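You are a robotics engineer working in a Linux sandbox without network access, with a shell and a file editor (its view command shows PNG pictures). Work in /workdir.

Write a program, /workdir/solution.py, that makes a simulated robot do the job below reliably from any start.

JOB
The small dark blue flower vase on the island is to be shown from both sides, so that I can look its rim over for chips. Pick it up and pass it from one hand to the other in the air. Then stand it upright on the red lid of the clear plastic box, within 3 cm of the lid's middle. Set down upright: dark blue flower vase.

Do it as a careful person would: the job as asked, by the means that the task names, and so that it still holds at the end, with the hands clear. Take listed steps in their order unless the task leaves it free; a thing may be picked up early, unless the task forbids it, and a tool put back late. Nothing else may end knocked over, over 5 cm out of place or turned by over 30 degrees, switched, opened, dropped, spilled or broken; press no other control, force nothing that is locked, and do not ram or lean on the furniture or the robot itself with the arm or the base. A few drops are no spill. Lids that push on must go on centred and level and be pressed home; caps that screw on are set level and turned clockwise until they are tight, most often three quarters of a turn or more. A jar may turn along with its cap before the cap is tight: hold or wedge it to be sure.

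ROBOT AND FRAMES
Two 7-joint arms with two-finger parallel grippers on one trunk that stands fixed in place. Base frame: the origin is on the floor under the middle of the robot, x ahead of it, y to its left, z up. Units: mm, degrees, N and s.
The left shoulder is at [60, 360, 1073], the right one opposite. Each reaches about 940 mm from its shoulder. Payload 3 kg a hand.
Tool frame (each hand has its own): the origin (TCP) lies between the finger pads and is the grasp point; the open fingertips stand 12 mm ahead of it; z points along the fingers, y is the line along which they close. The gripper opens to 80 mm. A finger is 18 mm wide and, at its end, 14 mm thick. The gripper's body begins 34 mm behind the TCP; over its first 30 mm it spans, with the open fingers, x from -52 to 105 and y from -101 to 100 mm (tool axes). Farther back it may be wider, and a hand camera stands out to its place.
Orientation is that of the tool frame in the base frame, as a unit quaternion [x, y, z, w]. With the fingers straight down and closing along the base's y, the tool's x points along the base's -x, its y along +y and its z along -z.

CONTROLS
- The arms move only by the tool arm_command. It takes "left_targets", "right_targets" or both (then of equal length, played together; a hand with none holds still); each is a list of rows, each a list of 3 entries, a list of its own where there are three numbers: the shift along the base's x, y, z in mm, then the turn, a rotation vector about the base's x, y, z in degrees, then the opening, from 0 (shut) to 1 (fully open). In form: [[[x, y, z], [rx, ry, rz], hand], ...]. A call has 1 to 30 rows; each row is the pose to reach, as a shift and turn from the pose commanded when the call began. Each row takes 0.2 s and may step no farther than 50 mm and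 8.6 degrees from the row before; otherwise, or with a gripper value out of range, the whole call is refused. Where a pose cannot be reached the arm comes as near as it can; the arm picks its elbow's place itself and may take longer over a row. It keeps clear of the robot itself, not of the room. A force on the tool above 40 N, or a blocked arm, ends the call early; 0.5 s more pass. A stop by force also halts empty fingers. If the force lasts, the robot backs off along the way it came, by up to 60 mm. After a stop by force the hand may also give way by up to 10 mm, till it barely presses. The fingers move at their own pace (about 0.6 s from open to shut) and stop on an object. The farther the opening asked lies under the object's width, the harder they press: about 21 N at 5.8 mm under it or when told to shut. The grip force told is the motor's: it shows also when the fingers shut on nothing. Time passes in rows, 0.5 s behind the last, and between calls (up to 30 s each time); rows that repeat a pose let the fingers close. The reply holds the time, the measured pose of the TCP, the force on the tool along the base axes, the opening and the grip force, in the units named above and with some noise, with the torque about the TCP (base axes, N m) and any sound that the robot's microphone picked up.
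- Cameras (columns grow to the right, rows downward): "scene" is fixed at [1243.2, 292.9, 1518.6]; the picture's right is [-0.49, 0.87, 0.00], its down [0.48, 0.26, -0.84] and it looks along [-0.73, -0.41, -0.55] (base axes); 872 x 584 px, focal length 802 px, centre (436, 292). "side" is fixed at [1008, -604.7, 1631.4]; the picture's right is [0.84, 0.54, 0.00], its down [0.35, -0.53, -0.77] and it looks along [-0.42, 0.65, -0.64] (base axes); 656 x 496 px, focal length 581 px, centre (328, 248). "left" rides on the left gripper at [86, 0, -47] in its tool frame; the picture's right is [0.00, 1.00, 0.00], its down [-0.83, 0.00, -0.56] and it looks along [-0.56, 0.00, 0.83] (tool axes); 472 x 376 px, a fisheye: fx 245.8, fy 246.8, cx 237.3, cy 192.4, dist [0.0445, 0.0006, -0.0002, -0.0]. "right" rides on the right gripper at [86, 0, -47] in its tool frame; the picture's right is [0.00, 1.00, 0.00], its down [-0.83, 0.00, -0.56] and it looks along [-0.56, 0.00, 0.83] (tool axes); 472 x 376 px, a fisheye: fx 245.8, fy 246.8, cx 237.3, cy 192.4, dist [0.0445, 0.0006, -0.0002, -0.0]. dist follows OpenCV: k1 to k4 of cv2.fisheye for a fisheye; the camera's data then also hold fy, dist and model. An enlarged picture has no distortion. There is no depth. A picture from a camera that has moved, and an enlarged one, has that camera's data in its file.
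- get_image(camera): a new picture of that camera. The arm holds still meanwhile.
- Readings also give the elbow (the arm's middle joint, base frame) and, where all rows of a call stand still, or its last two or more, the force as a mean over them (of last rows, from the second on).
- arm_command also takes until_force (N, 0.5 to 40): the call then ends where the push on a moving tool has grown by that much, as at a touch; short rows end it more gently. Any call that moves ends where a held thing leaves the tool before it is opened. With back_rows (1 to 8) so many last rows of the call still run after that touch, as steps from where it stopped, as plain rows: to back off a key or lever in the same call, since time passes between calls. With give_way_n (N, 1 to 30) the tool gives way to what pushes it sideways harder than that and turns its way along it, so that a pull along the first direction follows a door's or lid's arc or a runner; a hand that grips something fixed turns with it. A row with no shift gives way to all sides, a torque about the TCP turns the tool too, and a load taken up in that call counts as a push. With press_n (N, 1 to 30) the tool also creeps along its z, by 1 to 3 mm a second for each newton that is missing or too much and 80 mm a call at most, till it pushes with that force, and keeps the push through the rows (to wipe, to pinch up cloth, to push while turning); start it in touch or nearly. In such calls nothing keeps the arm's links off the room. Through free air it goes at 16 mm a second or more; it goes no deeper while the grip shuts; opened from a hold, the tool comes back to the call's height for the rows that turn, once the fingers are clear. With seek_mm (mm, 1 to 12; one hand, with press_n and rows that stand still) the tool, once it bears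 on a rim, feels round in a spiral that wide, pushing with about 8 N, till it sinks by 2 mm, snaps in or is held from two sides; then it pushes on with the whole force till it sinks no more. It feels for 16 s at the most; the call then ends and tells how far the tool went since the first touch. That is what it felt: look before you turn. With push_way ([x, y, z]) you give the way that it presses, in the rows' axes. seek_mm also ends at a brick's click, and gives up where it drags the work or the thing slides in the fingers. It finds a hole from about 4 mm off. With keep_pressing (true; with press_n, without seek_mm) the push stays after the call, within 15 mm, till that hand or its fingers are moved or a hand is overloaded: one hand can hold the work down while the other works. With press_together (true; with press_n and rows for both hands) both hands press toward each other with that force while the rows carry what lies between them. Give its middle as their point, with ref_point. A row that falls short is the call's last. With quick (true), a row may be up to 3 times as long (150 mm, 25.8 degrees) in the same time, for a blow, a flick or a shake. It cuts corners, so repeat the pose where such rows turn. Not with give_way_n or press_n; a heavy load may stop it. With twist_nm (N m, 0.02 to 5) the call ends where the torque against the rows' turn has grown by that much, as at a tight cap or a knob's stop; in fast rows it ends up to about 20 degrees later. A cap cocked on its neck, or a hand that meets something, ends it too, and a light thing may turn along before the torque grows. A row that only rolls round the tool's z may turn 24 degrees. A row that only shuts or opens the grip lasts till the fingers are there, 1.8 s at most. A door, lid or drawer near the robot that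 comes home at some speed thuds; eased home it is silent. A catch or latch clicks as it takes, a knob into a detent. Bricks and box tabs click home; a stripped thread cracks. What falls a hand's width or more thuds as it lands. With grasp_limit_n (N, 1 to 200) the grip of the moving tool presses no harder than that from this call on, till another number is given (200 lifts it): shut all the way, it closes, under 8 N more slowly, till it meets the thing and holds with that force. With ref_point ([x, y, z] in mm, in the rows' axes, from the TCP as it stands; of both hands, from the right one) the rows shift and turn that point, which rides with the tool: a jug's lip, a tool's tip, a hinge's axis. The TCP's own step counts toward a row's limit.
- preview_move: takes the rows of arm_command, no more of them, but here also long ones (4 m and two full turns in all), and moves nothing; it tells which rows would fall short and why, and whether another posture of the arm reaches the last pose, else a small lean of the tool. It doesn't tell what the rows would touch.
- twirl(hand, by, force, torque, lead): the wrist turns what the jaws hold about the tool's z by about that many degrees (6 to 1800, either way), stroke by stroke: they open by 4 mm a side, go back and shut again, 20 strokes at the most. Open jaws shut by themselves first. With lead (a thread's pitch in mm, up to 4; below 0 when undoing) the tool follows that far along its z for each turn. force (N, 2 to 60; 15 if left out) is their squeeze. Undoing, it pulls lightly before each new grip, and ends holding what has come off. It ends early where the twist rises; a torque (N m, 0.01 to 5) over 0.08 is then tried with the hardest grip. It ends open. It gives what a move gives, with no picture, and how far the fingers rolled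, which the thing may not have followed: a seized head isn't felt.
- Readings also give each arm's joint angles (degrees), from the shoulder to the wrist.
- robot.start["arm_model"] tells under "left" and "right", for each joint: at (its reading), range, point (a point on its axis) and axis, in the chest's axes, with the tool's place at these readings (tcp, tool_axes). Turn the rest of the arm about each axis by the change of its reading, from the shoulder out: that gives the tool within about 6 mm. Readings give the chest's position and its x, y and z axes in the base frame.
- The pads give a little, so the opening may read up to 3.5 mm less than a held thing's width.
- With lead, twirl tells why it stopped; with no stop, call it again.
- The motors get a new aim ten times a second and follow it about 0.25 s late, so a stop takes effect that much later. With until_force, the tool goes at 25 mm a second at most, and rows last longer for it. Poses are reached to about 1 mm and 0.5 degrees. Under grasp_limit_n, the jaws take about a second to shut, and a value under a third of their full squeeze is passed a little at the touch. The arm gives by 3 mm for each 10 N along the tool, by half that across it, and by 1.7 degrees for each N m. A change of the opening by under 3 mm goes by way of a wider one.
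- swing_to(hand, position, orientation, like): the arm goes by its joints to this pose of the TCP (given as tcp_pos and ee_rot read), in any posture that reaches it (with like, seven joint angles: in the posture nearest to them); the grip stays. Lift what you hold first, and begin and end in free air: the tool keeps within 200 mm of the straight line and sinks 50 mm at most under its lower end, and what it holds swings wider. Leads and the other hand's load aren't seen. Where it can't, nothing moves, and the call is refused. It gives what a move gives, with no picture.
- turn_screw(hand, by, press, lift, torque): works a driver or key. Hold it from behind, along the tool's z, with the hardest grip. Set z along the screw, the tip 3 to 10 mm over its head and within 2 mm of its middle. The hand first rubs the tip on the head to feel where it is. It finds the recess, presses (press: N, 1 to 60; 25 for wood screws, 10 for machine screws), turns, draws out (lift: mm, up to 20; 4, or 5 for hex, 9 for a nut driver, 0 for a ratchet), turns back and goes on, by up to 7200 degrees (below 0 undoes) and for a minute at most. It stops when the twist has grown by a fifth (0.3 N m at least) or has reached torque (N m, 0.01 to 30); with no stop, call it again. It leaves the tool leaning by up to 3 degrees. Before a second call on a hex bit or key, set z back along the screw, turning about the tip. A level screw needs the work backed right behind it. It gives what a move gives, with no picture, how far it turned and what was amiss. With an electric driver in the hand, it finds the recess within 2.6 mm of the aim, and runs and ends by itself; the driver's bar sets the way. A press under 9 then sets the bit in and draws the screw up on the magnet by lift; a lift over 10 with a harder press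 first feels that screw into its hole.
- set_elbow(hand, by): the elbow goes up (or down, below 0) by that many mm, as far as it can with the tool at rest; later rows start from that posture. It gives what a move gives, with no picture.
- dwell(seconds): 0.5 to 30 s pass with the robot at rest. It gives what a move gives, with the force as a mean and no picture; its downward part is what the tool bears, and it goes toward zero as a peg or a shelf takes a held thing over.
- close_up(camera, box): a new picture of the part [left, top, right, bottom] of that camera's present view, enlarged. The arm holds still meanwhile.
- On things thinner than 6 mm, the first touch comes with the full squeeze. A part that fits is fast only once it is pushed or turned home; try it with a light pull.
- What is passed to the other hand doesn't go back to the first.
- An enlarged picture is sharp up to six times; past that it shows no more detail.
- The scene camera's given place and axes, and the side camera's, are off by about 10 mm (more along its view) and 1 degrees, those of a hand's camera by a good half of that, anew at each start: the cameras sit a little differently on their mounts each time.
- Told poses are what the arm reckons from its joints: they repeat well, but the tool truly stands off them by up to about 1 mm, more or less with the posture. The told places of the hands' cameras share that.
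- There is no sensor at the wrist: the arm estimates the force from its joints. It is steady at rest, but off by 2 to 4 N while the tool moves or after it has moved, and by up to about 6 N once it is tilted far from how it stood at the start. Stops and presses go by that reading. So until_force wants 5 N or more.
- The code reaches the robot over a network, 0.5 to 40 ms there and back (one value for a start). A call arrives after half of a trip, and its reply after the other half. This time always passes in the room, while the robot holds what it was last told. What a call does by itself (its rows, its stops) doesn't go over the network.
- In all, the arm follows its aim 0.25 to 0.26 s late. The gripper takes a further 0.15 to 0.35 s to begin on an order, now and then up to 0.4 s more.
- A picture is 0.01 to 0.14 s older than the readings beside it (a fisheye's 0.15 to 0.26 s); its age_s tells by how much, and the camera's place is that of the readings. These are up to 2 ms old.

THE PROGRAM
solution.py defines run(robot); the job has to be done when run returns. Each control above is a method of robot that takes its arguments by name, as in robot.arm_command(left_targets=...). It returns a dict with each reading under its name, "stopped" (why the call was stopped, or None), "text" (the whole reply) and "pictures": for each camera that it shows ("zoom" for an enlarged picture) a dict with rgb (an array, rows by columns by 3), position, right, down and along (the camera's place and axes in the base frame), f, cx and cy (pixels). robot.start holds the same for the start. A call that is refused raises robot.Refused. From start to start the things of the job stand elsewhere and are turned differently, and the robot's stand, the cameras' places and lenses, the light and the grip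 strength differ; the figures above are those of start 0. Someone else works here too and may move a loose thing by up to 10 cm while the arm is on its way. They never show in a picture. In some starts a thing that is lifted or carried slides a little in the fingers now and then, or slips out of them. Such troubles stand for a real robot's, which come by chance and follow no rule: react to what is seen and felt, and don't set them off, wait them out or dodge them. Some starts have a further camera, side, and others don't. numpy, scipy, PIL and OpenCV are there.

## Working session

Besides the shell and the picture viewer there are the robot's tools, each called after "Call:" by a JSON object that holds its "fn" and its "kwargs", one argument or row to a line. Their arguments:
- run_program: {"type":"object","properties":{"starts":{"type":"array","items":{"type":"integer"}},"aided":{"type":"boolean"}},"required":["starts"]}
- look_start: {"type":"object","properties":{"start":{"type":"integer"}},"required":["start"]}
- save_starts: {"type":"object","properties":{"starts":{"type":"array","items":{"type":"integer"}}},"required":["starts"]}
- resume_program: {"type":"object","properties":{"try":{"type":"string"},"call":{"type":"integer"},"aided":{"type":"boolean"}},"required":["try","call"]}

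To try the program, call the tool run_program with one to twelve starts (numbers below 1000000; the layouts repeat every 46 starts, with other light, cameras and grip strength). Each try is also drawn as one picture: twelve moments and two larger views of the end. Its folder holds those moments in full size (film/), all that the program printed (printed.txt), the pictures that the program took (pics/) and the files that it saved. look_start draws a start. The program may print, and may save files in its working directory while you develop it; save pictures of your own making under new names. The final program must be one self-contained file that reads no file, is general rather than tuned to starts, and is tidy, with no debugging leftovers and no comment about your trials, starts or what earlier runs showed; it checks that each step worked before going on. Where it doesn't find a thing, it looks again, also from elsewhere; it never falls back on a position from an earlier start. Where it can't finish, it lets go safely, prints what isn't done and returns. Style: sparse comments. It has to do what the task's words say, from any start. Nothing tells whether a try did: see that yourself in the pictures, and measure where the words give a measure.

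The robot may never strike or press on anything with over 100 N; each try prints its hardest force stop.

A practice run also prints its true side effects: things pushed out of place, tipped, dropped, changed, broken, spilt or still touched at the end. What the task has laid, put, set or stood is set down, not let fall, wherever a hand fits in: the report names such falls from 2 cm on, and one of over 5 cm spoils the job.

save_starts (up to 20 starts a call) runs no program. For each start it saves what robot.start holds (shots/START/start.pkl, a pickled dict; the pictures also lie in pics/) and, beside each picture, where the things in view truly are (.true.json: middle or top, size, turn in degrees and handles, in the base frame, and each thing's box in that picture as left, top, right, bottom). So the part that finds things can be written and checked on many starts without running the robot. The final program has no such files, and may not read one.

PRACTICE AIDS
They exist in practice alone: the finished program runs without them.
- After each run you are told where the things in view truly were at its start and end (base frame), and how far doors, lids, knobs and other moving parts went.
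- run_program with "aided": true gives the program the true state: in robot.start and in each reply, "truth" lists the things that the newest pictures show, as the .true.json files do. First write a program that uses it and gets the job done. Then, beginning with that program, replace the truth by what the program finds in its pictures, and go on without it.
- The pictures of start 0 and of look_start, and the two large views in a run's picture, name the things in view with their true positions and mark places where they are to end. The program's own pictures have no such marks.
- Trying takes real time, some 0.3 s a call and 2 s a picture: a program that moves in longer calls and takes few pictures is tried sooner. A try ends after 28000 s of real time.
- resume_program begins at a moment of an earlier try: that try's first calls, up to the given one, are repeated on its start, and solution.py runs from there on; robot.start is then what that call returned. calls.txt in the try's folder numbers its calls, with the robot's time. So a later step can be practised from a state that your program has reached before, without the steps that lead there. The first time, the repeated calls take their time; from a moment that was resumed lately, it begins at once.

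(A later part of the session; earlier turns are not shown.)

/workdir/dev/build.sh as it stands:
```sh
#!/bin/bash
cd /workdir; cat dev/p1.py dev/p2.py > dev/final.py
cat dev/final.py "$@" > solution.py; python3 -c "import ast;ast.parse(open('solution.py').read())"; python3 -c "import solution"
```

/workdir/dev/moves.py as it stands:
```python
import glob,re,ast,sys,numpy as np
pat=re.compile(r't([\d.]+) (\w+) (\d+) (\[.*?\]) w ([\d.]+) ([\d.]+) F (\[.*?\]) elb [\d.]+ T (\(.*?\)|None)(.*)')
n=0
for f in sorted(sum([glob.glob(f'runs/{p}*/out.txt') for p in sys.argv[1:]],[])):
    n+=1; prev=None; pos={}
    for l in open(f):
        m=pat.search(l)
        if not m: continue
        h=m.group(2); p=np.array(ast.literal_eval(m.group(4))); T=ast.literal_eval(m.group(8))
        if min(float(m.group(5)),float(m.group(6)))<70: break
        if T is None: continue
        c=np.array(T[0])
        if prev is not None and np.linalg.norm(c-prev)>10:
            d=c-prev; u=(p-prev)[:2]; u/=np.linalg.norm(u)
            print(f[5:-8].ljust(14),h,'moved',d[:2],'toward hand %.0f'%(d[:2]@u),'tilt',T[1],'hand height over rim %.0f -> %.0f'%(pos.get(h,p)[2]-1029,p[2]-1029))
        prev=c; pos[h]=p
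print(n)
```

Call:
{"fn": "run_program", "kwargs": {
  "starts": [93,94,111,119,139,140,153,157,165,112,109,113],
  "aided": true
}}

```text
start 93: the program ran to its end; ended at 100 s after 80 calls; force stops 0; side effects: none; picture: runs/030_start93/film.png
truly, at the start (base frame, mm): dark blue bud vase middle [860.0, 16.0, 972.0], turned -90.0 degrees; lid middle [820.0, -234.0, 973.0], turned -90.0 degrees; vent key middle [781.0, -502.0, 920.0], slid to -0.0 (shut 0.0, open 2.0); food box middle [820.0, -234.0, 944.0], turned -90.0 degrees
truly, at the end (base frame, mm): dark blue bud vase middle [821.0, -232.0, 1036.0], turned -115.0 degrees; lid middle [820.0, -234.0, 973.0], turned -90.0 degrees; vent key middle [781.0, -502.0, 920.0], slid to -0.0 (shut 0.0, open 2.0); food box middle [820.0, -234.0, 944.0], turned -90.0 degrees
truly, parts that move: vent key slides from 0 (shut) to 2 (open) mm: -0 at the start, -0 to -0 on the way, -0 at the end; island utensil drawer slides from 0 (shut) to 360 (open) mm: 0 at the start, 0 to 0 on the way, 0 at the end; island spoon drawer slides from 0 (shut) to 360 (open) mm: 0 at the start, 0 to 0 on the way, 0 at the end
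Done: the vase went from hand to hand and stands on the lid.

start 94: the program ran to its end; ended at 177 s after 172 calls; force stops 0; side effects: none; picture: runs/030_start94/film.png
truly, at the start (base frame, mm): dark blue bud vase middle [860.0, -10.0, 972.0], turned -90.0 degrees; lid middle [820.0, -260.0, 973.0], turned -90.0 degrees
truly, at the end (base frame, mm): dark blue bud vase middle [819.0, -262.0, 1036.0], turned -137.0 degrees; lid middle [820.0, -260.0, 973.0], turned -90.0 degrees; vent key middle [781.0, -502.0, 920.0], slid to -0.0 (shut 0.0, open 2.0); food box middle [820.0, -260.0, 944.0], turned -90.0 degrees
truly, parts that move: vent key slides from 0 (shut) to 2 (open) mm: -0 at the start, -0 to -0 on the way, -0 at the end; island utensil drawer slides from 0 (shut) to 360 (open) mm: 0 at the start, 0 to 0 on the way, 0 at the end; island spoon drawer slides from 0 (shut) to 360 (open) mm: 0 at the start, 0 to 0 on the way, 0 at the end
Done: the vase went from hand to hand and stands on the lid.

start 111: the program ran to its end; ended at 116 s after 105 calls; force stops 0; side effects: none; picture: runs/030_start111/film.png
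truly, at the start (base frame, mm): dark blue bud vase middle [915.0, 100.0, 972.0], turned -90.0 degrees; lid middle [875.0, -150.0, 973.0], turned -90.0 degrees; food box middle [875.0, -150.0, 944.0], turned -90.0 degrees
truly, at the end (base frame, mm): dark blue bud vase middle [876.0, -146.0, 1036.0], turned -146.0 degrees; lid middle [875.0, -150.0, 973.0], turned -90.0 degrees; vent key middle [731.0, -552.0, 920.0], slid to -0.0 (shut 0.0, open 2.0); food box middle [875.0, -150.0, 944.0], turned -90.0 degrees
truly, parts that move: vent key slides from 0 (shut) to 2 (open) mm: -0 at the start, -0 to -0 on the way, -0 at the end; island utensil drawer slides from 0 (shut) to 360 (open) mm: 0 at the start, 0 to 0 on the way, 0 at the end; island spoon drawer slides from 0 (shut) to 360 (open) mm: 0 at the start, 0 to 0 on the way, 0 at the end
Done: the vase went from hand to hand and stands on the lid.

start 119: the program ran to its end; ended at 103 s after 85 calls; force stops 0; side effects: none; picture: runs/030_start119/film.png
truly, at the start (base frame, mm): dark blue bud vase middle [921.0, 150.0, 972.0], turned -90.0 degrees; lid middle [881.0, -100.0, 973.0], turned -90.0 degrees
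truly, at the end (base frame, mm): dark blue bud vase middle [882.0, -97.0, 1036.0], turned -125.0 degrees; lid middle [881.0, -100.0, 973.0], turned -90.0 degrees; vent key middle [781.0, -502.0, 920.0], slid to -0.0 (shut 0.0, open 2.0); food box middle [881.0, -100.0, 944.0], turned -90.0 degrees
truly, parts that move: island utensil drawer slides from 0 (shut) to 360 (open) mm: 0 at the start, 0 to 0 on the way, 0 at the end; island spoon drawer slides from 0 (shut) to 360 (open) mm: 0 at the start, 0 to 0 on the way, 0 at the end; vent key slides from 0 (shut) to 2 (open) mm: -0 at the start, -0 to -0 on the way, -0 at the end
Done: the vase went from hand to hand and stands on the lid.

start 139: the program ran to its end; ended at 98 s after 80 calls; force stops 0; side effects: none; picture: runs/030_start139/film.png
truly, at the start (base frame, mm): dark blue bud vase middle [860.0, 16.0, 972.0], turned -90.0 degrees; lid middle [820.0, -234.0, 973.0], turned -90.0 degrees
truly, at the end (base frame, mm): dark blue bud vase middle [816.0, -237.0, 1036.0], turned -112.0 degrees; lid middle [820.0, -234.0, 973.0], turned -90.0 degrees; vent key middle [781.0, -502.0, 920.0], slid to -0.0 (shut 0.0, open 2.0); food box middle [820.0, -234.0, 944.0], turned -90.0 degrees
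truly, parts that move: vent key slides from 0 (shut) to 2 (open) mm: -0 at the start, -0 to -0 on the way, -0 at the end; island utensil drawer slides from 0 (shut) to 360 (open) mm: 0 at the start, 0 to 0 on the way, 0 at the end; island spoon drawer slides from 0 (shut) to 360 (open) mm: 0 at the start, 0 to 0 on the way, 0 at the end
Done: the vase went from hand to hand and stands on the lid.

start 140: the program ran to its end; ended at 102 s after 85 calls; force stops 0; side effects: none; picture: runs/030_start140/film.png
truly, at the start (base frame, mm): dark blue bud vase middle [860.0, -10.0, 972.0], turned -90.0 degrees; lid middle [820.0, -260.0, 973.0], turned -90.0 degrees
truly, at the end (base frame, mm): dark blue bud vase middle [824.0, -261.0, 1036.0], turned -118.0 degrees; lid middle [820.0, -260.0, 973.0], turned -90.0 degrees; vent key middle [781.0, -502.0, 920.0], slid to -0.0 (shut 0.0, open 2.0); food box middle [820.0, -260.0, 944.0], turned -90.0 degrees
truly, parts that move: vent key slides from 0 (shut) to 2 (open) mm: -0 at the start, -0 to -0 on the way, -0 at the end; island utensil drawer slides from 0 (shut) to 360 (open) mm: 0 at the start, 0 to 0 on the way, 0 at the end; island spoon drawer slides from 0 (shut) to 360 (open) mm: 0 at the start, 0 to 0 on the way, 0 at the end
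Done: the vase went from hand to hand and stands on the lid.

start 153: the program ran to its end; ended at 133 s after 106 calls; force stops 0; side effects: none; picture: runs/030_start153/film.png
truly, at the start (base frame, mm): dark blue bud vase middle [905.0, 100.0, 972.0], turned -90.0 degrees; lid middle [865.0, -150.0, 973.0], turned -90.0 degrees
truly, at the end (base frame, mm): dark blue bud vase middle [864.0, -151.0, 1036.0], turned -131.0 degrees; lid middle [865.0, -150.0, 973.0], turned -90.0 degrees; vent key middle [731.0, -552.0, 920.0], slid to -0.0 (shut 0.0, open 2.0); food box middle [865.0, -150.0, 944.0], turned -90.0 degrees
truly, parts that move: island utensil drawer slides from 0 (shut) to 360 (open) mm: 0 at the start, 0 to 0 on the way, 0 at the end; island spoon drawer slides from 0 (shut) to 360 (open) mm: 0 at the start, 0 to 0 on the way, 0 at the end; vent key slides from 0 (shut) to 2 (open) mm: -0 at the start, -0 to -0 on the way, -0 at the end
Looking again, as the left hand fell short.
Done: the vase went from hand to hand and stands on the lid.

start 157: the program ran to its end; ended at 39 s after 73 calls; force stops 0; side effects: none; picture: runs/030_start157/film.png
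truly, at the start (base frame, mm): dark blue bud vase middle [915.0, 100.0, 972.0], turned -90.0 degrees; lid middle [875.0, -150.0, 973.0], turned -90.0 degrees
truly, at the end (base frame, mm): dark blue bud vase middle [972.0, 48.0, 972.0], turned -92.0 degrees; lid middle [875.0, -150.0, 973.0], turned -90.0 degrees; food box middle [875.0, -150.0, 944.0], turned -90.0 degrees; glass paperweight middle [1105.0, -30.0, 954.0], turned -90.0 degrees
truly, parts that move: island utensil drawer slides from 0 (shut) to 360 (open) mm: 0 at the start, 0 to 0 on the way, 0 at the end
Not done: passing the vase over and placing it, as there is no safe way to take the vase.

start 165: the program ran to its end; ended at 104 s after 84 calls; force stops 0; side effects: none; picture: runs/030_start165/film.png
truly, at the start (base frame, mm): dark blue bud vase middle [921.0, 150.0, 972.0], turned -90.0 degrees; lid middle [881.0, -100.0, 973.0], turned -90.0 degrees; food box middle [881.0, -100.0, 944.0], turned -90.0 degrees
truly, at the end (base frame, mm): dark blue bud vase middle [879.0, -97.0, 1036.0], turned -125.0 degrees; lid middle [881.0, -100.0, 973.0], turned -90.0 degrees; vent key middle [781.0, -502.0, 920.0], slid to -0.0 (shut 0.0, open 2.0); food box middle [881.0, -100.0, 944.0], turned -90.0 degrees
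truly, parts that move: vent key slides from 0 (shut) to 2 (open) mm: -0 at the start, -0 to -0 on the way, -0 at the end; island utensil drawer slides from 0 (shut) to 360 (open) mm: 0 at the start, 0 to 0 on the way, 0 at the end; island spoon drawer slides from 0 (shut) to 360 (open) mm: 0 at the start, 0 to 0 on the way, 0 at the end
Done: the vase went from hand to hand and stands on the lid.

start 112: the program ran to its end; ended at 117 s after 103 calls; force stops 0; side effects: none; picture: runs/030_start112/film.png
truly, at the start (base frame, mm): dark blue bud vase middle [810.0, -22.0, 972.0], turned -90.0 degrees; lid middle [770.0, -272.0, 973.0], turned -90.0 degrees; food box middle [770.0, -272.0, 944.0], turned -90.0 degrees; vent key middle [731.0, -552.0, 920.0], slid to -0.0 (shut 0.0, open 2.0)
truly, at the end (base frame, mm): dark blue bud vase middle [769.0, -268.0, 1036.0], turned -101.0 degrees; lid middle [770.0, -272.0, 973.0], turned -90.0 degrees; vent key middle [731.0, -552.0, 920.0], slid to -0.0 (shut 0.0, open 2.0); food box middle [770.0, -272.0, 944.0], turned -90.0 degrees
truly, parts that move: vent key slides from 0 (shut) to 2 (open) mm: -0 at the start, -0 to -0 on the way, -0 at the end; island utensil drawer slides from 0 (shut) to 360 (open) mm: 0 at the start, 0 to 0 on the way, 0 at the end; island spoon drawer slides from 0 (shut) to 360 (open) mm: 0 at the start, 0 to 0 on the way, 0 at the end
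Done: the vase went from hand to hand and stands on the lid.

start 109: the program ran to its end; ended at 102 s after 84 calls; force stops 0; side effects: none; picture: runs/030_start109/film.png
truly, at the start (base frame, mm): dark blue bud vase middle [717.0, 50.0, 972.0], turned -90.0 degrees; lid middle [677.0, -200.0, 973.0], turned -90.0 degrees; food box middle [677.0, -200.0, 944.0], turned -90.0 degrees
truly, at the end (base frame, mm): dark blue bud vase middle [678.0, -194.0, 1036.0], turned -102.0 degrees; lid middle [677.0, -200.0, 973.0], turned -90.0 degrees; vent key middle [681.0, -602.0, 920.0], slid to -0.0 (shut 0.0, open 2.0); food box middle [677.0, -200.0, 944.0], turned -90.0 degrees
truly, parts that move: vent key slides from 0 (shut) to 2 (open) mm: -0 at the start, -0 to -0 on the way, -0 at the end; island utensil drawer slides from 0 (shut) to 360 (open) mm: 0 at the start, 0 to 0 on the way, 0 at the end; island spoon drawer slides from 0 (shut) to 360 (open) mm: 0 at the start, 0 to 0 on the way, 0 at the end
Done: the vase went from hand to hand and stands on the lid.

start 113: the program ran to its end; ended at 103 s after 85 calls; force stops 0; side effects: none; picture: runs/030_start113/film.png
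truly, at the start (base frame, mm): dark blue bud vase middle [810.0, 303.0, 972.0], turned -90.0 degrees; lid middle [770.0, 53.0, 973.0], turned -90.0 degrees; food box middle [770.0, 53.0, 944.0], turned -90.0 degrees
truly, at the end (base frame, mm): dark blue bud vase middle [770.0, 56.0, 1036.0], turned -131.0 degrees; lid middle [770.0, 53.0, 973.0], turned -90.0 degrees; food box middle [770.0, 53.0, 944.0], turned -90.0 degrees
truly, parts that move: island utensil drawer slides from 0 (shut) to 360 (open) mm: 0 at the start, 0 to 0 on the way, 0 at the end
Done: the vase went from hand to hand and stands on the lid.
```

```bash
cd /workdir && python3 dev/moves.py 027 029 030; python3 dev/holds.py 030; echo; grep -v "^reaches" runs/030_start153/out.txt | cut -c1-220 | head -50; echo; grep -v "^reaches" runs/030_start157/out.txt | cut -c1-220 | tail -12; echo;  grep -E "^(plan|track|survey)" runs/030_start94/out.txt | cut -c1-220
```

```text
027_start4605  left moved [-48. -64.] toward hand -19 tilt 0 hand height over rim 64 -> 1
027_start4627  left moved [ 81. -41.] toward hand -82 tilt 0 hand height over rim 63 -> 0
027_start4628  left moved [-22. -46.] toward hand -27 tilt 0 hand height over rim 61 -> -2
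027_start4650  left moved [-75. -45.] toward hand -2 tilt 0 hand height over rim 61 -> -2
027_start4656  left moved [14. 86.] toward hand 55 tilt 19 hand height over rim 64 -> 0
027_start4656  left moved [ 4. 21.] toward hand -5 tilt 1 hand height over rim 0 -> 76
029_start107   left moved [ 54. -26.] toward hand -59 tilt 0 hand height over rim 67 -> 4
029_start107   left moved [13. -6.] toward hand -14 tilt 0 hand height over rim 4 -> 79
030_start111   left moved [41. 38.] toward hand 10 tilt 0 hand height over rim 63 -> 1
030_start112   left moved [-63.  -2.] toward hand 22 tilt 0 hand height over rim 61 -> -0
030_start153   left moved [-7. 60.] toward hand 54 tilt 0 hand height over rim 62 -> 10
030_start157   left moved [ 57. -52.] toward hand -74 tilt 0 hand height over rim 63 -> 0
030_start94    left moved [74. 16.] toward hand -15 tilt 0 hand height over rim 59 -> -2
30
030_start109   | L h94 w26.8 | R h71 w38.5 ->h81 w31.5 (after 45, dz 1)
030_start111   | L h95 w26.9 | R h71 w38.4
030_start112   | L h95 w27.1 | R h70 w38.2 ->h89 w26.4 (after 44, dz 1)
030_start113   | L h95 w27.0 | R h71 w38.8
030_start119   | L h94 w27.0 | R h71 w38.7
030_start139   | L h91 w26.3 | R h67 w41.0
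030_start140   | L h91 w25.9 ->h104 w28.3 (after 44, dz 24) | R h80 w32.0 ->h83 w30.4 (after 250, dz -2)
030_start153   | L h95 w26.9 | R h70 w38.5 ->h89 w26.2 (after 43, dz -1)
030_start157   
030_start165   | L h95 w27.4 | R h71 w38.9 ->h71 w41.4 (after 294, dz -0)
030_start93    | L h94 w26.8 | R h71 w39.4 ->h72 w37.6 (after 42, dz 1) ->h76 w36.3 (after 294, dz -27)
030_start94    | L h96 w27.0 | L h92 w26.3 | R h68 w41.0

  t2.1 left 2 [599.2, 362.1, 1308.3] w 80.1 80.1 F [0.9, -2.2, 0.8] elb 1390.0 T ([905.0, 100.0, 972.0], 0, -90.0) 
  t6.2 right 2 [515.5, -336.1, 1293.9] w 80.1 80.1 F [-1.2, -0.5, -0.5] elb 1399.0 T ([905.0, 100.0, 972.0], 0, -90.0) 
calibrate 2.1s (np.float64(915.1), [[2.5, 4.1, 2.9], [-4.0, 0.2, -2.3]])
find_lid 2.5s 0.8
find_vase 6.2s ('[902.5, 100.6, 972.7] tilt 0 hd -10', 0.9)
survey 9.0s (('[902.5, 100.6, 972.7] tilt 0 hd -10', 'T', ([905.0, 100.0, 972.0], 0, -90.0)), [860.2, -150.0, 983.1], ([865.0, -150.0, 973.0], 0, -90.0))
plan 0.0s ('left', '[902.5, 100.6, 972.7] tilt 0 hd -57', 'grasp', [0.99, 0.0, -0.14], [0.0, 0.0, 64.0], Meeting(spot=array([808.        ,  88.        , 915.14407524]), headings={'left': -90, 'right': 76}), 8)
  t21.8 right 21 [762.7, -95.5, 1208.6] w 80.1 80.1 F [4.4, -1.8, 1.2] elb 1333.8 T ([905.0, 100.0, 972.0], 0, -90.0) 
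  t26.6 left 21 [833.2, 208.7, 1156.6] w 80.1 80.1 F [2.4, -4.4, 2.6] elb 1316.2 T ([905.0, 100.0, 972.0], 0, -90.0) 
    search warm 1 [903.1, 100.4, 945.2] tilt 0.0 0.75
follow_lid 0.0s ([863.5, -148.4, 983.1], ([865.0, -150.0, 973.0], 0, -90.0))
track 0.2s ('[903.1, 100.4, 972.7] tilt 0 hd -57', 'T', ([905.0, 100.0, 972.0], 0, -90.0))
  t29.0 left 4 [854.1, 175.2, 1091.5] w 80.1 80.1 F [1.6, -3.0, 4.3] elb 1282.0 T ([905.0, 100.0, 972.0], 0, -90.0) 
    search warm 1 [903.1, 100.0, 945.1] tilt 0.0 0.76
follow_lid 0.0s ([863.6, -147.9, 983.1], ([865.0, -150.0, 973.0], 0, -90.0))
track 0.1s ('[903.1, 100.0, 972.7] tilt 0 hd -57', 'T', ([905.0, 100.0, 972.0], 0, -90.0))
  t31.5 left 4 [866.4, 158.7, 1038.5] w 80.1 80.1 F [1.7, -1.6, 17.1] elb 1248.9 T ([898.0, 160.0, 972.0], 0, -86.0) 
## Looking again, as the left hand fell short.
  t33.6 left 8 [828.4, 217.0, 1164.0] w 80.1 80.1 F [2.0, -3.5, 0.6] elb 1320.9 T ([898.0, 160.0, 972.0], 0, -86.0) 
  t38.3 left 21 [699.8, 329.8, 1226.1] w 80.1 80.1 F [1.5, -3.4, -1.9] elb 1352.0 T ([898.0, 160.0, 972.0], 0, -86.0) 
  t43.2 right 21 [700.6, -130.2, 1225.3] w 80.1 80.1 F [1.4, -2.5, 0.0] elb 1316.0 T ([898.0, 160.0, 972.0], 0, -86.0) 
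find_lid 1.2s 0.79
find_vase 2.7s ('[895.0, 160.5, 972.7] tilt 0 hd 5', 0.85)
survey 4.4s (('[895.0, 160.5, 972.7] tilt 0 hd 5', 'T', ([898.0, 160.0, 972.0], 0, -86.0)), [861.3, -149.6, 983.2], ([865.0, -150.0, 973.0], 0, -90.0))
plan 0.0s ('left', '[895.0, 160.5, 972.7] tilt 0 hd -53', 'grasp', [0.99, 0.0, -0.14], [0.0, 0.0, 64.0], Meeting(spot=array([808.        , 120.        , 915.14407524]), headings={'left': -90, 'right': 76}), 8)
  t53.3 right 21 [761.2, -63.1, 1208.1] w 80.1 80.1 F [3.1, 0.4, 2.0] elb 1331.1 T ([898.0, 160.0, 972.0], 0, -86.0) 
  t58.0 left 21 [818.2, 263.8, 1155.6] w 80.1 80.1 F [0.8, -3.7, 2.7] elb 1330.9 T ([898.0, 160.0, 972.0], 0, -86.0) 
    search warm 1 [895.3, 160.6, 945.2] tilt 0.0 0.74
follow_lid 0.0s ([863.5, -148.6, 983.1], ([865.0, -150.0, 973.0], 0, -90.0))
track 0.1s ('[895.3, 160.6, 972.7] tilt 0 hd -53', 'T', ([898.0, 160.0, 972.0], 0, -86.0))
  t60.5 left 4 [842.5, 232.2, 1091.7] w 80.1 80.1 F [2.8, -2.4, 1.5] elb 1298.9 T ([898.0, 160.0, 972.0], 0, -86.0) 
    search warm 1 [895.5, 160.3, 945.2] tilt 0.0 0.72
follow_lid 0.0s ([863.6, -148.6, 983.1], ([865.0, -150.0, 973.0], 0, -90.0))
track 0.2s ('[895.5, 160.3, 972.7] tilt 0 hd -53', 'T', ([898.0, 160.0, 972.0], 0, -86.0))
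  t63.0 left 4 [854.3, 216.1, 1029.3] w 80.1 80.1 F [2.6, -1.6, 1.6] elb 1268.0 T ([898.0, 160.0, 972.0], 0, -86.0) 
    search warm 1 [895.6, 160.2, 945.1] tilt 0.0 0.72
follow_lid 0.0s ([864.3, -147.7, 983.1], ([865.0, -150.0, 973.0], 0, -90.0))
track 0.2s ('[895.6, 160.2, 972.7] tilt 0 hd -53', 'T', ([898.0, 160.0, 972.0], 0, -86.0))
  t65.3 left 3 [872.9, 189.7, 1014.0] w 80.1 80.1 F [1.2, -1.8, 0.9] elb 1243.9 T ([898.0, 160.0, 972.0], 0, -86.0) 
    search warm 1 [895.2, 160.8, 945.3] tilt 0.0 0.71
follow_lid 0.0s ([864.3, -147.7, 983.1], ([865.0, -150.0, 973.0], 0, -90.0))
track 0.2s ('[895.2, 160.8, 972.7] tilt 0 hd -53', 'T', ([898.0, 160.0, 972.0], 0, -86.0))
  t68.5 left 4 [894.6, 160.3, 1009.9] w 80.1 80.1 F [2.1, -2.2, 0.2] elb 1216.9 T ([898.0, 160.0, 972.0], 0, -86.0) 
  t70.4 left 3 [894.9, 160.4, 1009.1] w 26.9 80.1 F [1.0, -3.0, -0.5] elb 1216.9 T ([897.0, 159.0, 972.0], 1, -86.0) 
  t71.9 left 5 [857.9, 143.7, 1034.2] w 26.9 80.1 F [3.2, -2.4, 0.2] elb 1230.9 T ([860.0, 142.0, 997.0], 1, -102.0) 
  t73.2 left 4 [808.0, 120.4, 1034.5] w 26.9 80.1 F [3.8, -3.8, -0.6] elb 1214.2 T ([809.0, 118.0, 997.0], 1, -123.0) 
  t75.5 right 8 [791.0, 52.3, 1067.3] w 26.9 80.1 F [4.7, 0.0, 0.4] elb 1245.1 T ([809.0, 118.0, 997.0], 1, -123.0) 
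  t76.4 left 2 [808.2, 120.2, 1064.4] w 26.9 80.1 F [-0.1, -2.7, -1.0] elb 1226.0 T ([809.0, 118.0, 1028.0], 1, -123.0) 
    search warm 1 [808.9, 117.3, 1000.0] tilt 1.6 0.79
sense_held 0.3s ('[808.3, 117.8, 1027.5] tilt 2 hd -90', 'h 95.2', 'T', ([809.0, 118.0, 1028.0], 1, -123.0))

    search warm 1 [915.8, 99.3, 945.3] tilt 0.0 0.72
follow_lid 0.0s ([874.2, -150.7, 983.3], ([875.0, -150.0, 973.0], 0, -90.0))
track 0.2s ('[915.8, 99.3, 972.8] tilt 0 hd -57', 'T', ([915.0, 100.0, 972.0], 0, -90.0))
  t32.9 left 4 [878.4, 157.6, 1029.3] w 80.0 80.0 F [-0.5, 0.1, 1.1] elb 1235.0 T ([972.0, 48.0, 972.0], 0, -92.0) 
    search warm 1 [923.0, 104.5, 945.3] tilt 0.0 0.34
    search warm 25 [974.5, 45.9, 945.4] tilt 0.0 0.69
    search warm 1 [974.7, 45.9, 945.4] tilt 0.0 0.68
follow_lid 0.0s ([874.1, -151.0, 983.3], ([875.0, -150.0, 973.0], 0, -90.0))
track 0.4s ('[974.7, 45.9, 972.8] tilt 0 hd -57', 'T', ([972.0, 48.0, 972.0], 0, -92.0))
  t36.5 left 3 [856.8, 191.3, 1103.9] w 80.0 80.0 F [-2.2, -1.0, 1.3] elb 1283.8 T ([972.0, 48.0, 972.0], 0, -92.0) 
## Not done: passing the vase over and placing it, as there is no safe way to take the vase.
  t39.0 left 6 [820.1, 249.3, 1174.7] w 80.0 80.0 F [-2.5, -0.6, 0.5] elb 1329.9 T ([972.0, 48.0, 972.0], 0, -92.0) 

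survey 8.6s (('[853.1, -9.8, 970.0] tilt 0 hd 3', 'T', ([860.0, -10.0, 972.0], 0, -90.0)), [814.2, -260.7, 980.8], ([820.0, -260.0, 973.0], 0, -90.0))
plan 0.0s ('left', '[853.1, -9.8, 970.0] tilt 0 hd -65', 'grasp', [0.99, 0.0, -0.14], [0.0, 0.0, 64.0], Meeting(spot=array([824.        ,  -8.        , 912.56127967]), headings={'left': -83, 'right': 83}), 4)
track 0.5s ('[862.4, -11.8, 970.0] tilt 0 hd -65', 'T', ([860.0, -10.0, 972.0], 0, -90.0))
track 0.2s ('[861.7, -10.9, 970.0] tilt 0 hd -65', 'T', ([860.0, -10.0, 972.0], 0, -90.0))
track 0.4s ('[938.5, 4.8, 970.0] tilt 0 hd -65', 'T', ([934.0, 6.0, 972.0], 0, -96.0))
plan 0.2s ('left', '[938.5, 4.8, 970.0] tilt 0 hd -47', 'grasp', [0.99, 0.0, -0.14], [-7.0, 0.0, 68.0], None, 9)
track 0.2s ('[936.4, 5.1, 970.0] tilt 0 hd -47', 'T', ([934.0, 6.0, 972.0], 0, -96.0))
track 0.2s ('[936.0, 5.5, 970.0] tilt 0 hd -47', 'T', ([934.0, 6.0, 972.0], 0, -96.0))
track 0.2s ('[936.3, 5.0, 970.0] tilt 0 hd -47', 'T', ([934.0, 6.0, 972.0], 0, -96.0))
track 0.2s ('[935.3, 5.9, 970.0] tilt 0 hd -47', 'T', ([934.0, 6.0, 972.0], 0, -96.0))
survey 5.2s (('[817.9, -6.0, 970.2] tilt 0 hd -6', 'T', ([822.0, -7.0, 972.0], 0, -115.0)), [815.9, -261.3, 980.7], ([820.0, -260.0, 973.0], 0, -90.0))
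plan 0.0s ('left', '[817.9, -6.0, 970.2] tilt 0 hd -66', 'grasp', [0.99, 0.0, -0.14], [0.0, 0.0, 64.0], Meeting(spot=array([824.        ,  -8.        , 912.56127967]), headings={'left': -83, 'right': 83}), 4)
track 0.5s ('[823.9, -8.5, 970.2] tilt 0 hd -66', 'T', ([822.0, -7.0, 972.0], 0, -115.0))
track 0.2s ('[823.5, -8.2, 970.2] tilt 0 hd -66', 'T', ([822.0, -7.0, 972.0], 0, -115.0))
track 0.2s ('[823.4, -8.5, 970.2] tilt 0 hd -66', 'T', ([822.0, -7.0, 972.0], 0, -115.0))
track 0.2s ('[823.0, -7.2, 970.2] tilt 0 hd -66', 'T', ([822.0, -7.0, 972.0], 0, -115.0))
survey 5.0s (('[816.6, -261.9, 1034.9] tilt 0 hd 3', 'T', ([819.0, -262.0, 1036.0], 0, -137.0)), [818.0, -259.9, 980.7], ([820.0, -260.0, 973.0], 0, -90.0))
```

```bash
cd /workdir && sed -i 's/there is no safe way to take the vase/the vase is out of safe reach/' dev/p2.py && cp dev/p1.py dev/p1_v4.py && cp dev/p2.py dev/p2_v4.py && dev/build.sh && grep -nE "truth|pickle|open\(|development|debug|start [0-9]" solution.py; grep -n "#" solution.py; wc -l solution.py; tail -15 solution.py; md5sum solution.py
```

```text
15:PROFILE = [(0, 22), (30, 30), (85, 12.5), (115, 14.5)]  # vase: height, radius
16:BELLY, NECK, RIM = 30, 97, 115                          # heights on the vase
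18:LYING = 100                                             # tilt of a vase on its side
20:LID_TOP, LID_SEAT = 68, 64.5                            # above the counter
21:THING_HEIGHT = 90                                       # allowed for other things on the counter
27:# ---------------------------------------------------------------- geometry
112:# ------------------------------------------------------------------ vision
114:# Convex parts about the origin, a loop that shows inside the outline, and
115:# a picture tone in which the thing is darker than what is behind it.
478:# ------------------------------------------------------------------ motion
650:# ----------------------------------------------------------------- the job
655:GIVING, FINGER_GAP = 94, 24  # one hand holds just over the waist, the other under it
664:CEILINGS = (50, 135)  # routes that stay low come first: the vase stays upright after a short fall
702:    # -- looking
802:    # -- planning
951:    # -- handling
1080 solution.py
                out = backed(tool, 55, 10)
                arms.command(hand, path(tool, [out], 15) + path(out, [backed(tool, 70, rise)], 35))


def run(robot):
    job = Job(robot)
    try:
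        job.do()
        print("Done: the vase went from hand to hand and stands on the lid.")
    except (Stuck, Setback, robot.Refused) as reason:
        missing = "standing the vase on the lid" if job.passed else "passing the vase over and placing it"
        print(f"Not done: {missing}, as {reason}.")
        if job.counter:
            with suppress(robot.Refused):
                job.let_go()
e8bf3498d957102a2c9a95f6e9789296  solution.py
```

Call:
{"fn": "run_program", "kwargs": {
  "starts": [30,31,32,33,34,35]
}}

```text
start 30: the program ran to its end; ended at 101 s after 84 calls; force stops 0; side effects: none; picture: runs/031_start30/film.png
truly, at the start (base frame, mm): dark blue bud vase middle [744.0, 100.0, 972.0], turned -90.0 degrees; lid middle [704.0, -150.0, 973.0], turned -90.0 degrees; food box middle [704.0, -150.0, 944.0], turned -90.0 degrees
truly, at the end (base frame, mm): dark blue bud vase middle [700.0, -148.0, 1036.0], turned -114.0 degrees; lid middle [704.0, -150.0, 973.0], turned -90.0 degrees; vent key middle [731.0, -552.0, 920.0], slid to -0.0 (shut 0.0, open 2.0); food box middle [704.0, -150.0, 944.0], turned -90.0 degrees
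truly, parts that move: vent key slides from 0 (shut) to 2 (open) mm: -0 at the start, -0 to -0 on the way, -0 at the end; island utensil drawer slides from 0 (shut) to 360 (open) mm: 0 at the start, 0 to 0 on the way, 0 at the end; island spoon drawer slides from 0 (shut) to 360 (open) mm: 0 at the start, 0 to 0 on the way, 0 at the end
Done: the vase went from hand to hand and stands on the lid.

start 31: the program ran to its end; ended at 100 s after 85 calls; force stops 0; side effects: none; picture: runs/031_start31/film.png
truly, at the start (base frame, mm): dark blue bud vase middle [810.0, 182.0, 972.0], turned -90.0 degrees; lid middle [770.0, -68.0, 973.0], turned -90.0 degrees; food box middle [770.0, -68.0, 944.0], turned -90.0 degrees
truly, at the end (base frame, mm): dark blue bud vase middle [771.0, -65.0, 1036.0], turned -133.0 degrees; lid middle [770.0, -68.0, 973.0], turned -90.0 degrees; vent key middle [731.0, -502.0, 920.0], slid to -0.0 (shut 0.0, open 2.0); food box middle [770.0, -68.0, 944.0], turned -90.0 degrees
truly, parts that move: vent key slides from 0 (shut) to 2 (open) mm: -0 at the start, -0 to -0 on the way, -0 at the end; island utensil drawer slides from 0 (shut) to 360 (open) mm: 0 at the start, 0 to 0 on the way, 0 at the end; island spoon drawer slides from 0 (shut) to 360 (open) mm: 0 at the start, 0 to 0 on the way, 0 at the end
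Done: the vase went from hand to hand and stands on the lid.

start 32: the program ran to its end; ended at 111 s after 103 calls; force stops 0; side effects: none; picture: runs/031_start32/film.png
truly, at the start (base frame, mm): dark blue bud vase middle [789.0, 100.0, 972.0], turned -90.0 degrees; lid middle [749.0, -150.0, 973.0], turned -90.0 degrees; food box middle [749.0, -150.0, 944.0], turned -90.0 degrees
truly, at the end (base frame, mm): dark blue bud vase middle [750.0, -146.0, 1036.0], turned -116.0 degrees; lid middle [749.0, -150.0, 973.0], turned -90.0 degrees; food box middle [749.0, -150.0, 944.0], turned -90.0 degrees; vent key middle [781.0, -552.0, 920.0], slid to -0.0 (shut 0.0, open 2.0)
truly, parts that move: vent key slides from 0 (shut) to 2 (open) mm: -0 at the start, -0 to -0 on the way, -0 at the end; island utensil drawer slides from 0 (shut) to 360 (open) mm: 0 at the start, 0 to 0 on the way, 0 at the end; island spoon drawer slides from 0 (shut) to 360 (open) mm: 0 at the start, 0 to 0 on the way, 0 at the end
Done: the vase went from hand to hand and stands on the lid.

start 33: the program ran to its end; ended at 154 s after 130 calls; force stops 0; side effects: none; picture: runs/031_start33/film.png
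truly, at the start (base frame, mm): dark blue bud vase middle [860.0, 116.0, 972.0], turned -90.0 degrees; lid middle [820.0, -134.0, 973.0], turned -90.0 degrees
truly, at the end (base frame, mm): dark blue bud vase middle [820.0, -138.0, 1036.0], turned -134.0 degrees; lid middle [820.0, -134.0, 973.0], turned -90.0 degrees; vent key middle [781.0, -502.0, 920.0], slid to -0.0 (shut 0.0, open 2.0); food box middle [820.0, -134.0, 944.0], turned -90.0 degrees
truly, parts that move: island utensil drawer slides from 0 (shut) to 360 (open) mm: 0 at the start, 0 to 0 on the way, 0 at the end; island spoon drawer slides from 0 (shut) to 360 (open) mm: 0 at the start, 0 to 0 on the way, 0 at the end; vent key slides from 0 (shut) to 2 (open) mm: -0 at the start, -0 to -0 on the way, -0 at the end
Looking again, as the vase has slid to its rim.
Done: the vase went from hand to hand and stands on the lid.

start 34: the program ran to its end; ended at 105 s after 89 calls; force stops 0; side effects: none; picture: runs/031_start34/film.png
truly, at the start (base frame, mm): dark blue bud vase middle [760.0, 242.0, 972.0], turned -90.0 degrees; lid middle [720.0, -8.0, 973.0], turned -90.0 degrees; food box middle [720.0, -8.0, 944.0], turned -90.0 degrees
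truly, at the end (base frame, mm): dark blue bud vase middle [722.0, -5.0, 1036.0], turned -128.0 degrees; lid middle [720.0, -8.0, 973.0], turned -90.0 degrees; food box middle [720.0, -8.0, 944.0], turned -90.0 degrees
truly, parts that move: vent key slides from 0 (shut) to 2 (open) mm: -0 at the start, -0 to -0 on the way, -0 at the end; island utensil drawer slides from 0 (shut) to 360 (open) mm: 0 at the start, 0 to 0 on the way, 0 at the end
Done: the vase went from hand to hand and stands on the lid.

start 35: the program ran to its end; ended at 111 s after 109 calls; force stops 0; side effects: none; picture: runs/031_start35/film.png
truly, at the start (base frame, mm): dark blue bud vase middle [810.0, 241.0, 972.0], turned -90.0 degrees; lid middle [770.0, -9.0, 973.0], turned -90.0 degrees
truly, at the end (base frame, mm): dark blue bud vase middle [772.0, -7.0, 1036.0], turned -126.0 degrees; lid middle [770.0, -9.0, 973.0], turned -90.0 degrees; food box middle [770.0, -9.0, 944.0], turned -90.0 degrees
truly, parts that move: island utensil drawer slides from 0 (shut) to 360 (open) mm: 0 at the start, 0 to 0 on the way, 0 at the end
Done: the vase went from hand to hand and stands on the lid.
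```

View /workdir/runs/031_start30/film.png

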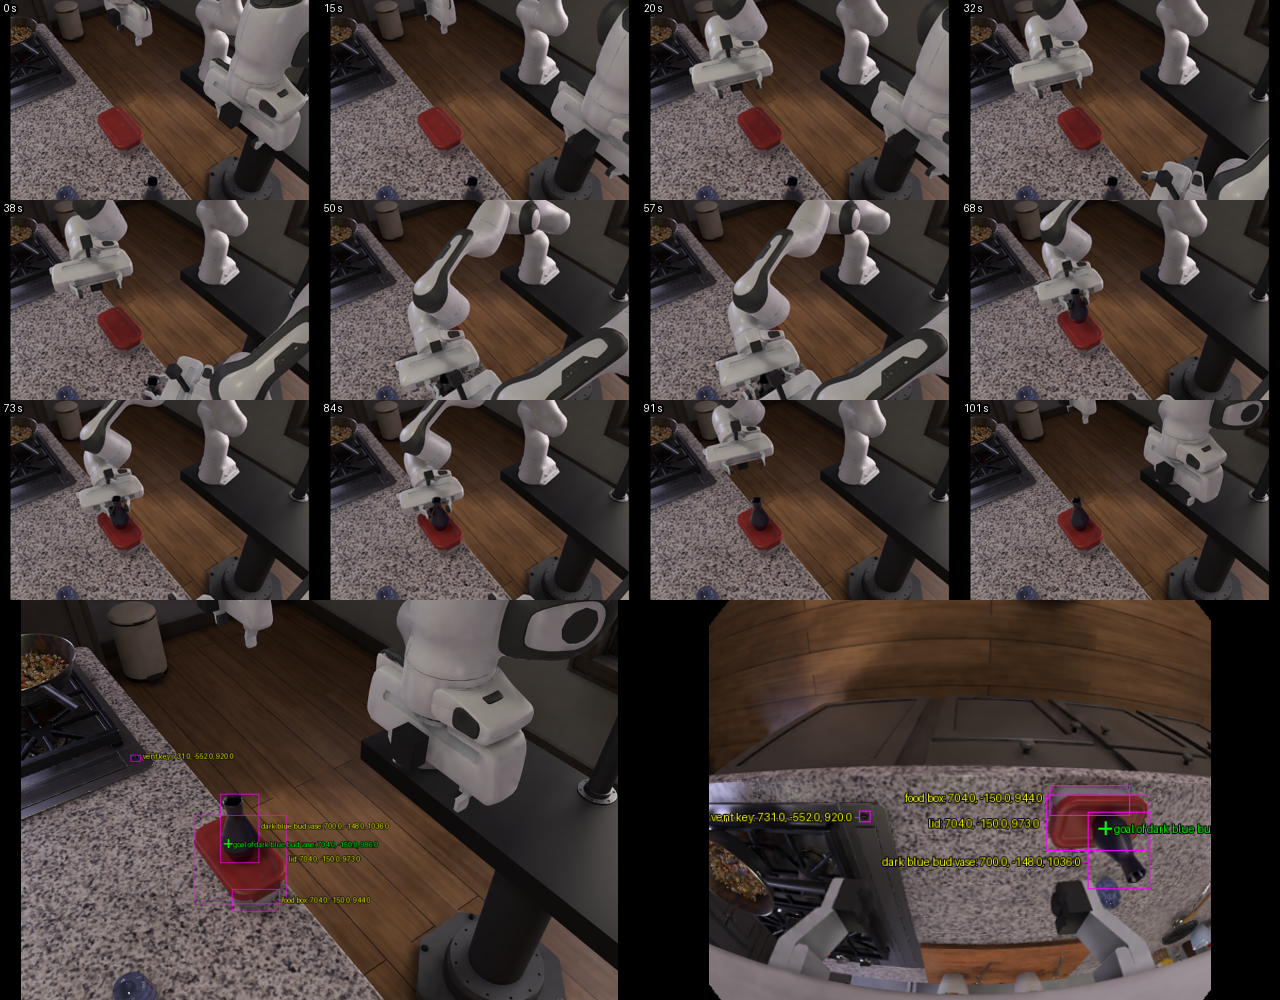

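View /workdir/runs/031_start33/film.png

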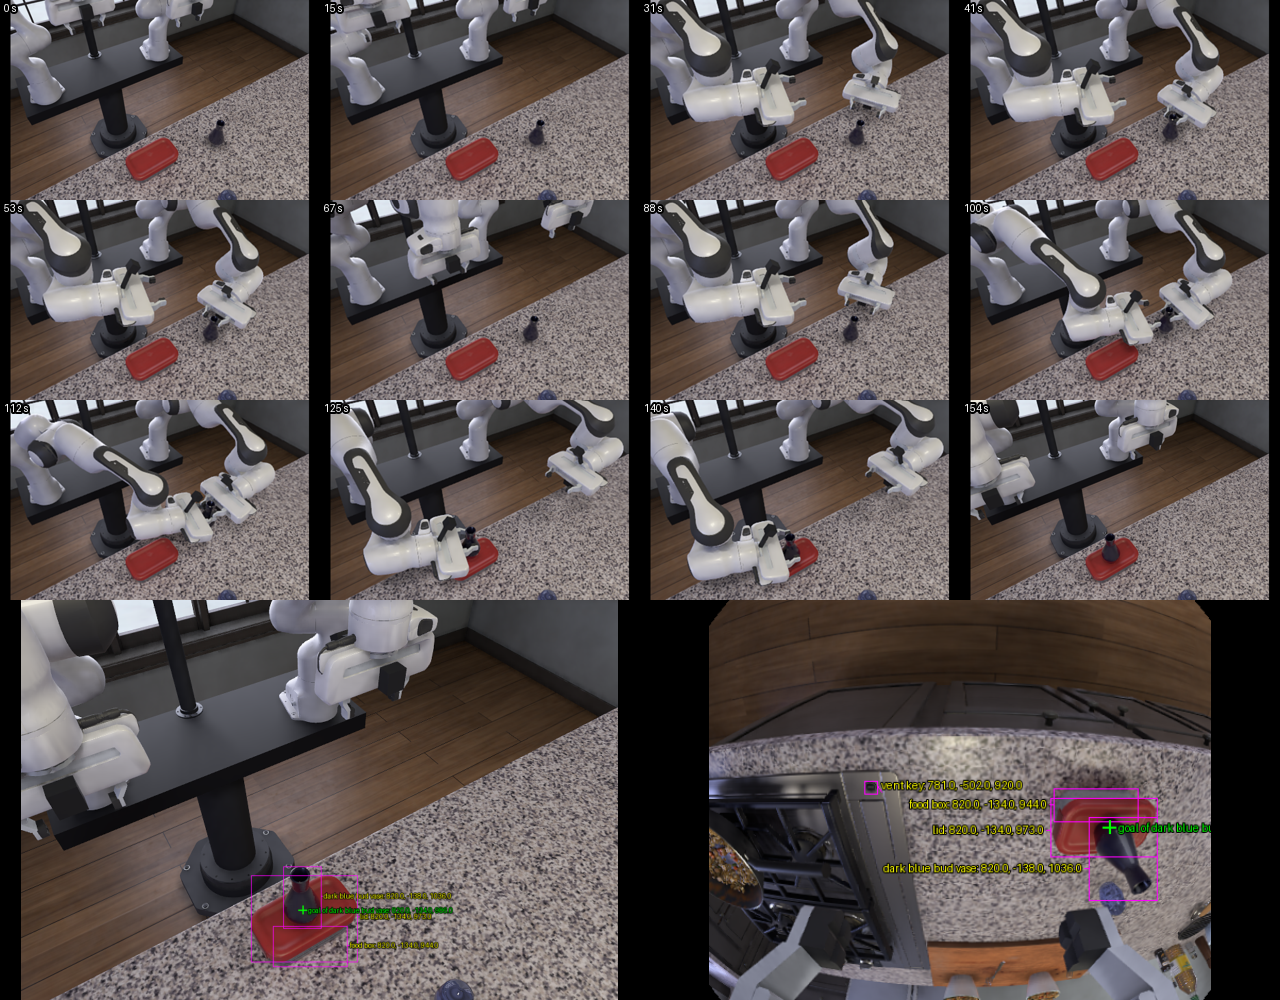

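```bash
cd /workdir && ls runs/031_start33 runs/031_start33/film; ls runs/031_start33/pics | head -60 | tr '\n' ' '; echo; cut -c1-200 runs/031_start33/calls.txt | head -70; cat runs/031_start33/pics/$(ls runs/031_start33/pics | grep json | head -8 | tail -1) | head -c 800
```

```text
runs/031_start33:
calls.txt
film
film.png
pics
printed.txt
solution.py

runs/031_start33/film:
00_0s.png
01_15s.png
02_31s.png
03_41s.png
04_53s.png
05_67s.png
06_88s.png
07_100s.png
08_112s.png
09_125s.png
10_140s.png
11_154s.png
000_left.json 000_left.png 000_right.json 000_right.png 000_scene.json 000_scene.png 000_side.json 000_side.png 002_left.json 002_left.png 005_left.json 005_left.png 007_right.json 007_right.png 011_right.json 011_right.png 022_left.json 022_left.png 024_left.json 024_left.png 028_left.json 028_left.png 033_left.json 033_left.png 037_left.json 037_left.png 043_left.json 043_left.png 044_right.json 044_right.png 067_left.json 067_left.png 068_right.json 068_right.png 079_left.json 079_left.png 081_left.json 081_left.png 085_left.json 085_left.png 090_left.json 090_left.png 094_left.json 094_left.png 104_left.json 104_left.png 105_right.json 105_right.png 117_left.json 117_left.png 118_right.json 118_right.png 128_left.json 128_left.png 129_right.json 129_right.png 151_left.json 151_left.png 152_right.json 152_right.png 
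1 1.1 s dwell
2 1.1 s get_image
3 2.1 s arm_command
4 3.1 s dwell
5 3.1 s get_image
6 4.8 s dwell
7 4.8 s get_image
8 5.8 s arm_command
9 6.8 s dwell
10 6.8 s get_image
11 14.8 s preview_move
12 14.8 s preview_move
13 14.8 s preview_move
14 14.8 s preview_move
15 19.6 s arm_command
16 19.6 s preview_move
17 24.3 s arm_command
18 25.3 s dwell
19 25.3 s get_image
20 26.6 s dwell
21 26.6 s get_image
22 26.8 s preview_move
23 28.1 s arm_command
24 29.1 s dwell
25 29.1 s get_image
26 29.3 s preview_move
27 30.6 s arm_command
28 31.6 s dwell
29 31.6 s get_image
30 31.8 s preview_move
31 32.9 s arm_command
32 33.9 s dwell
33 33.9 s get_image
34 36.0 s arm_command
35 38.0 s arm_command
36 39.5 s arm_command
37 40.5 s dwell
38 40.5 s get_image
39 40.6 s get_image
40 41.4 s arm_command
41 42.5 s dwell
42 43.6 s arm_command
43 44.7 s arm_command
44 45.8 s arm_command
45 46.9 s arm_command
46 48.9 s arm_command
47 50.0 s arm_command
48 51.1 s arm_command
49 52.6 s arm_command
50 54.4 s arm_command
51 56.5 s arm_command
52 56.5 s preview_move
53 61.2 s arm_command
54 61.2 s preview_move
55 66.0 s arm_command
56 67.0 s dwell
57 67.0 s get_image
58 67.1 s get_image
59 71.9 s preview_move
60 71.9 s preview_move
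61 71.9 s preview_move
62 72.0 s preview_move
63 76.8 s arm_command
64 76.8 s preview_move
65 81.6 s arm_command
66 82.6 s dwell
67 82.6 s get_image
68 83.9 s dwell
69 83.9 s get_image
70 84.1 s preview_move
{"position": [374.8, -233.9, 1331.6], "right": [-0.0019, 1.0, -0.0011], "down": [0.8272, 0.0021, 0.5618], "along": [0.5618, 0.0001, -0.8272], "f": 245.8, "cx": 237.3, "cy": 192.4, "fy": 246.8, "dist": [0.0445, 0.0006, -0.0002, -0.0], "model": "fisheye", "age_s": 0.243}
```

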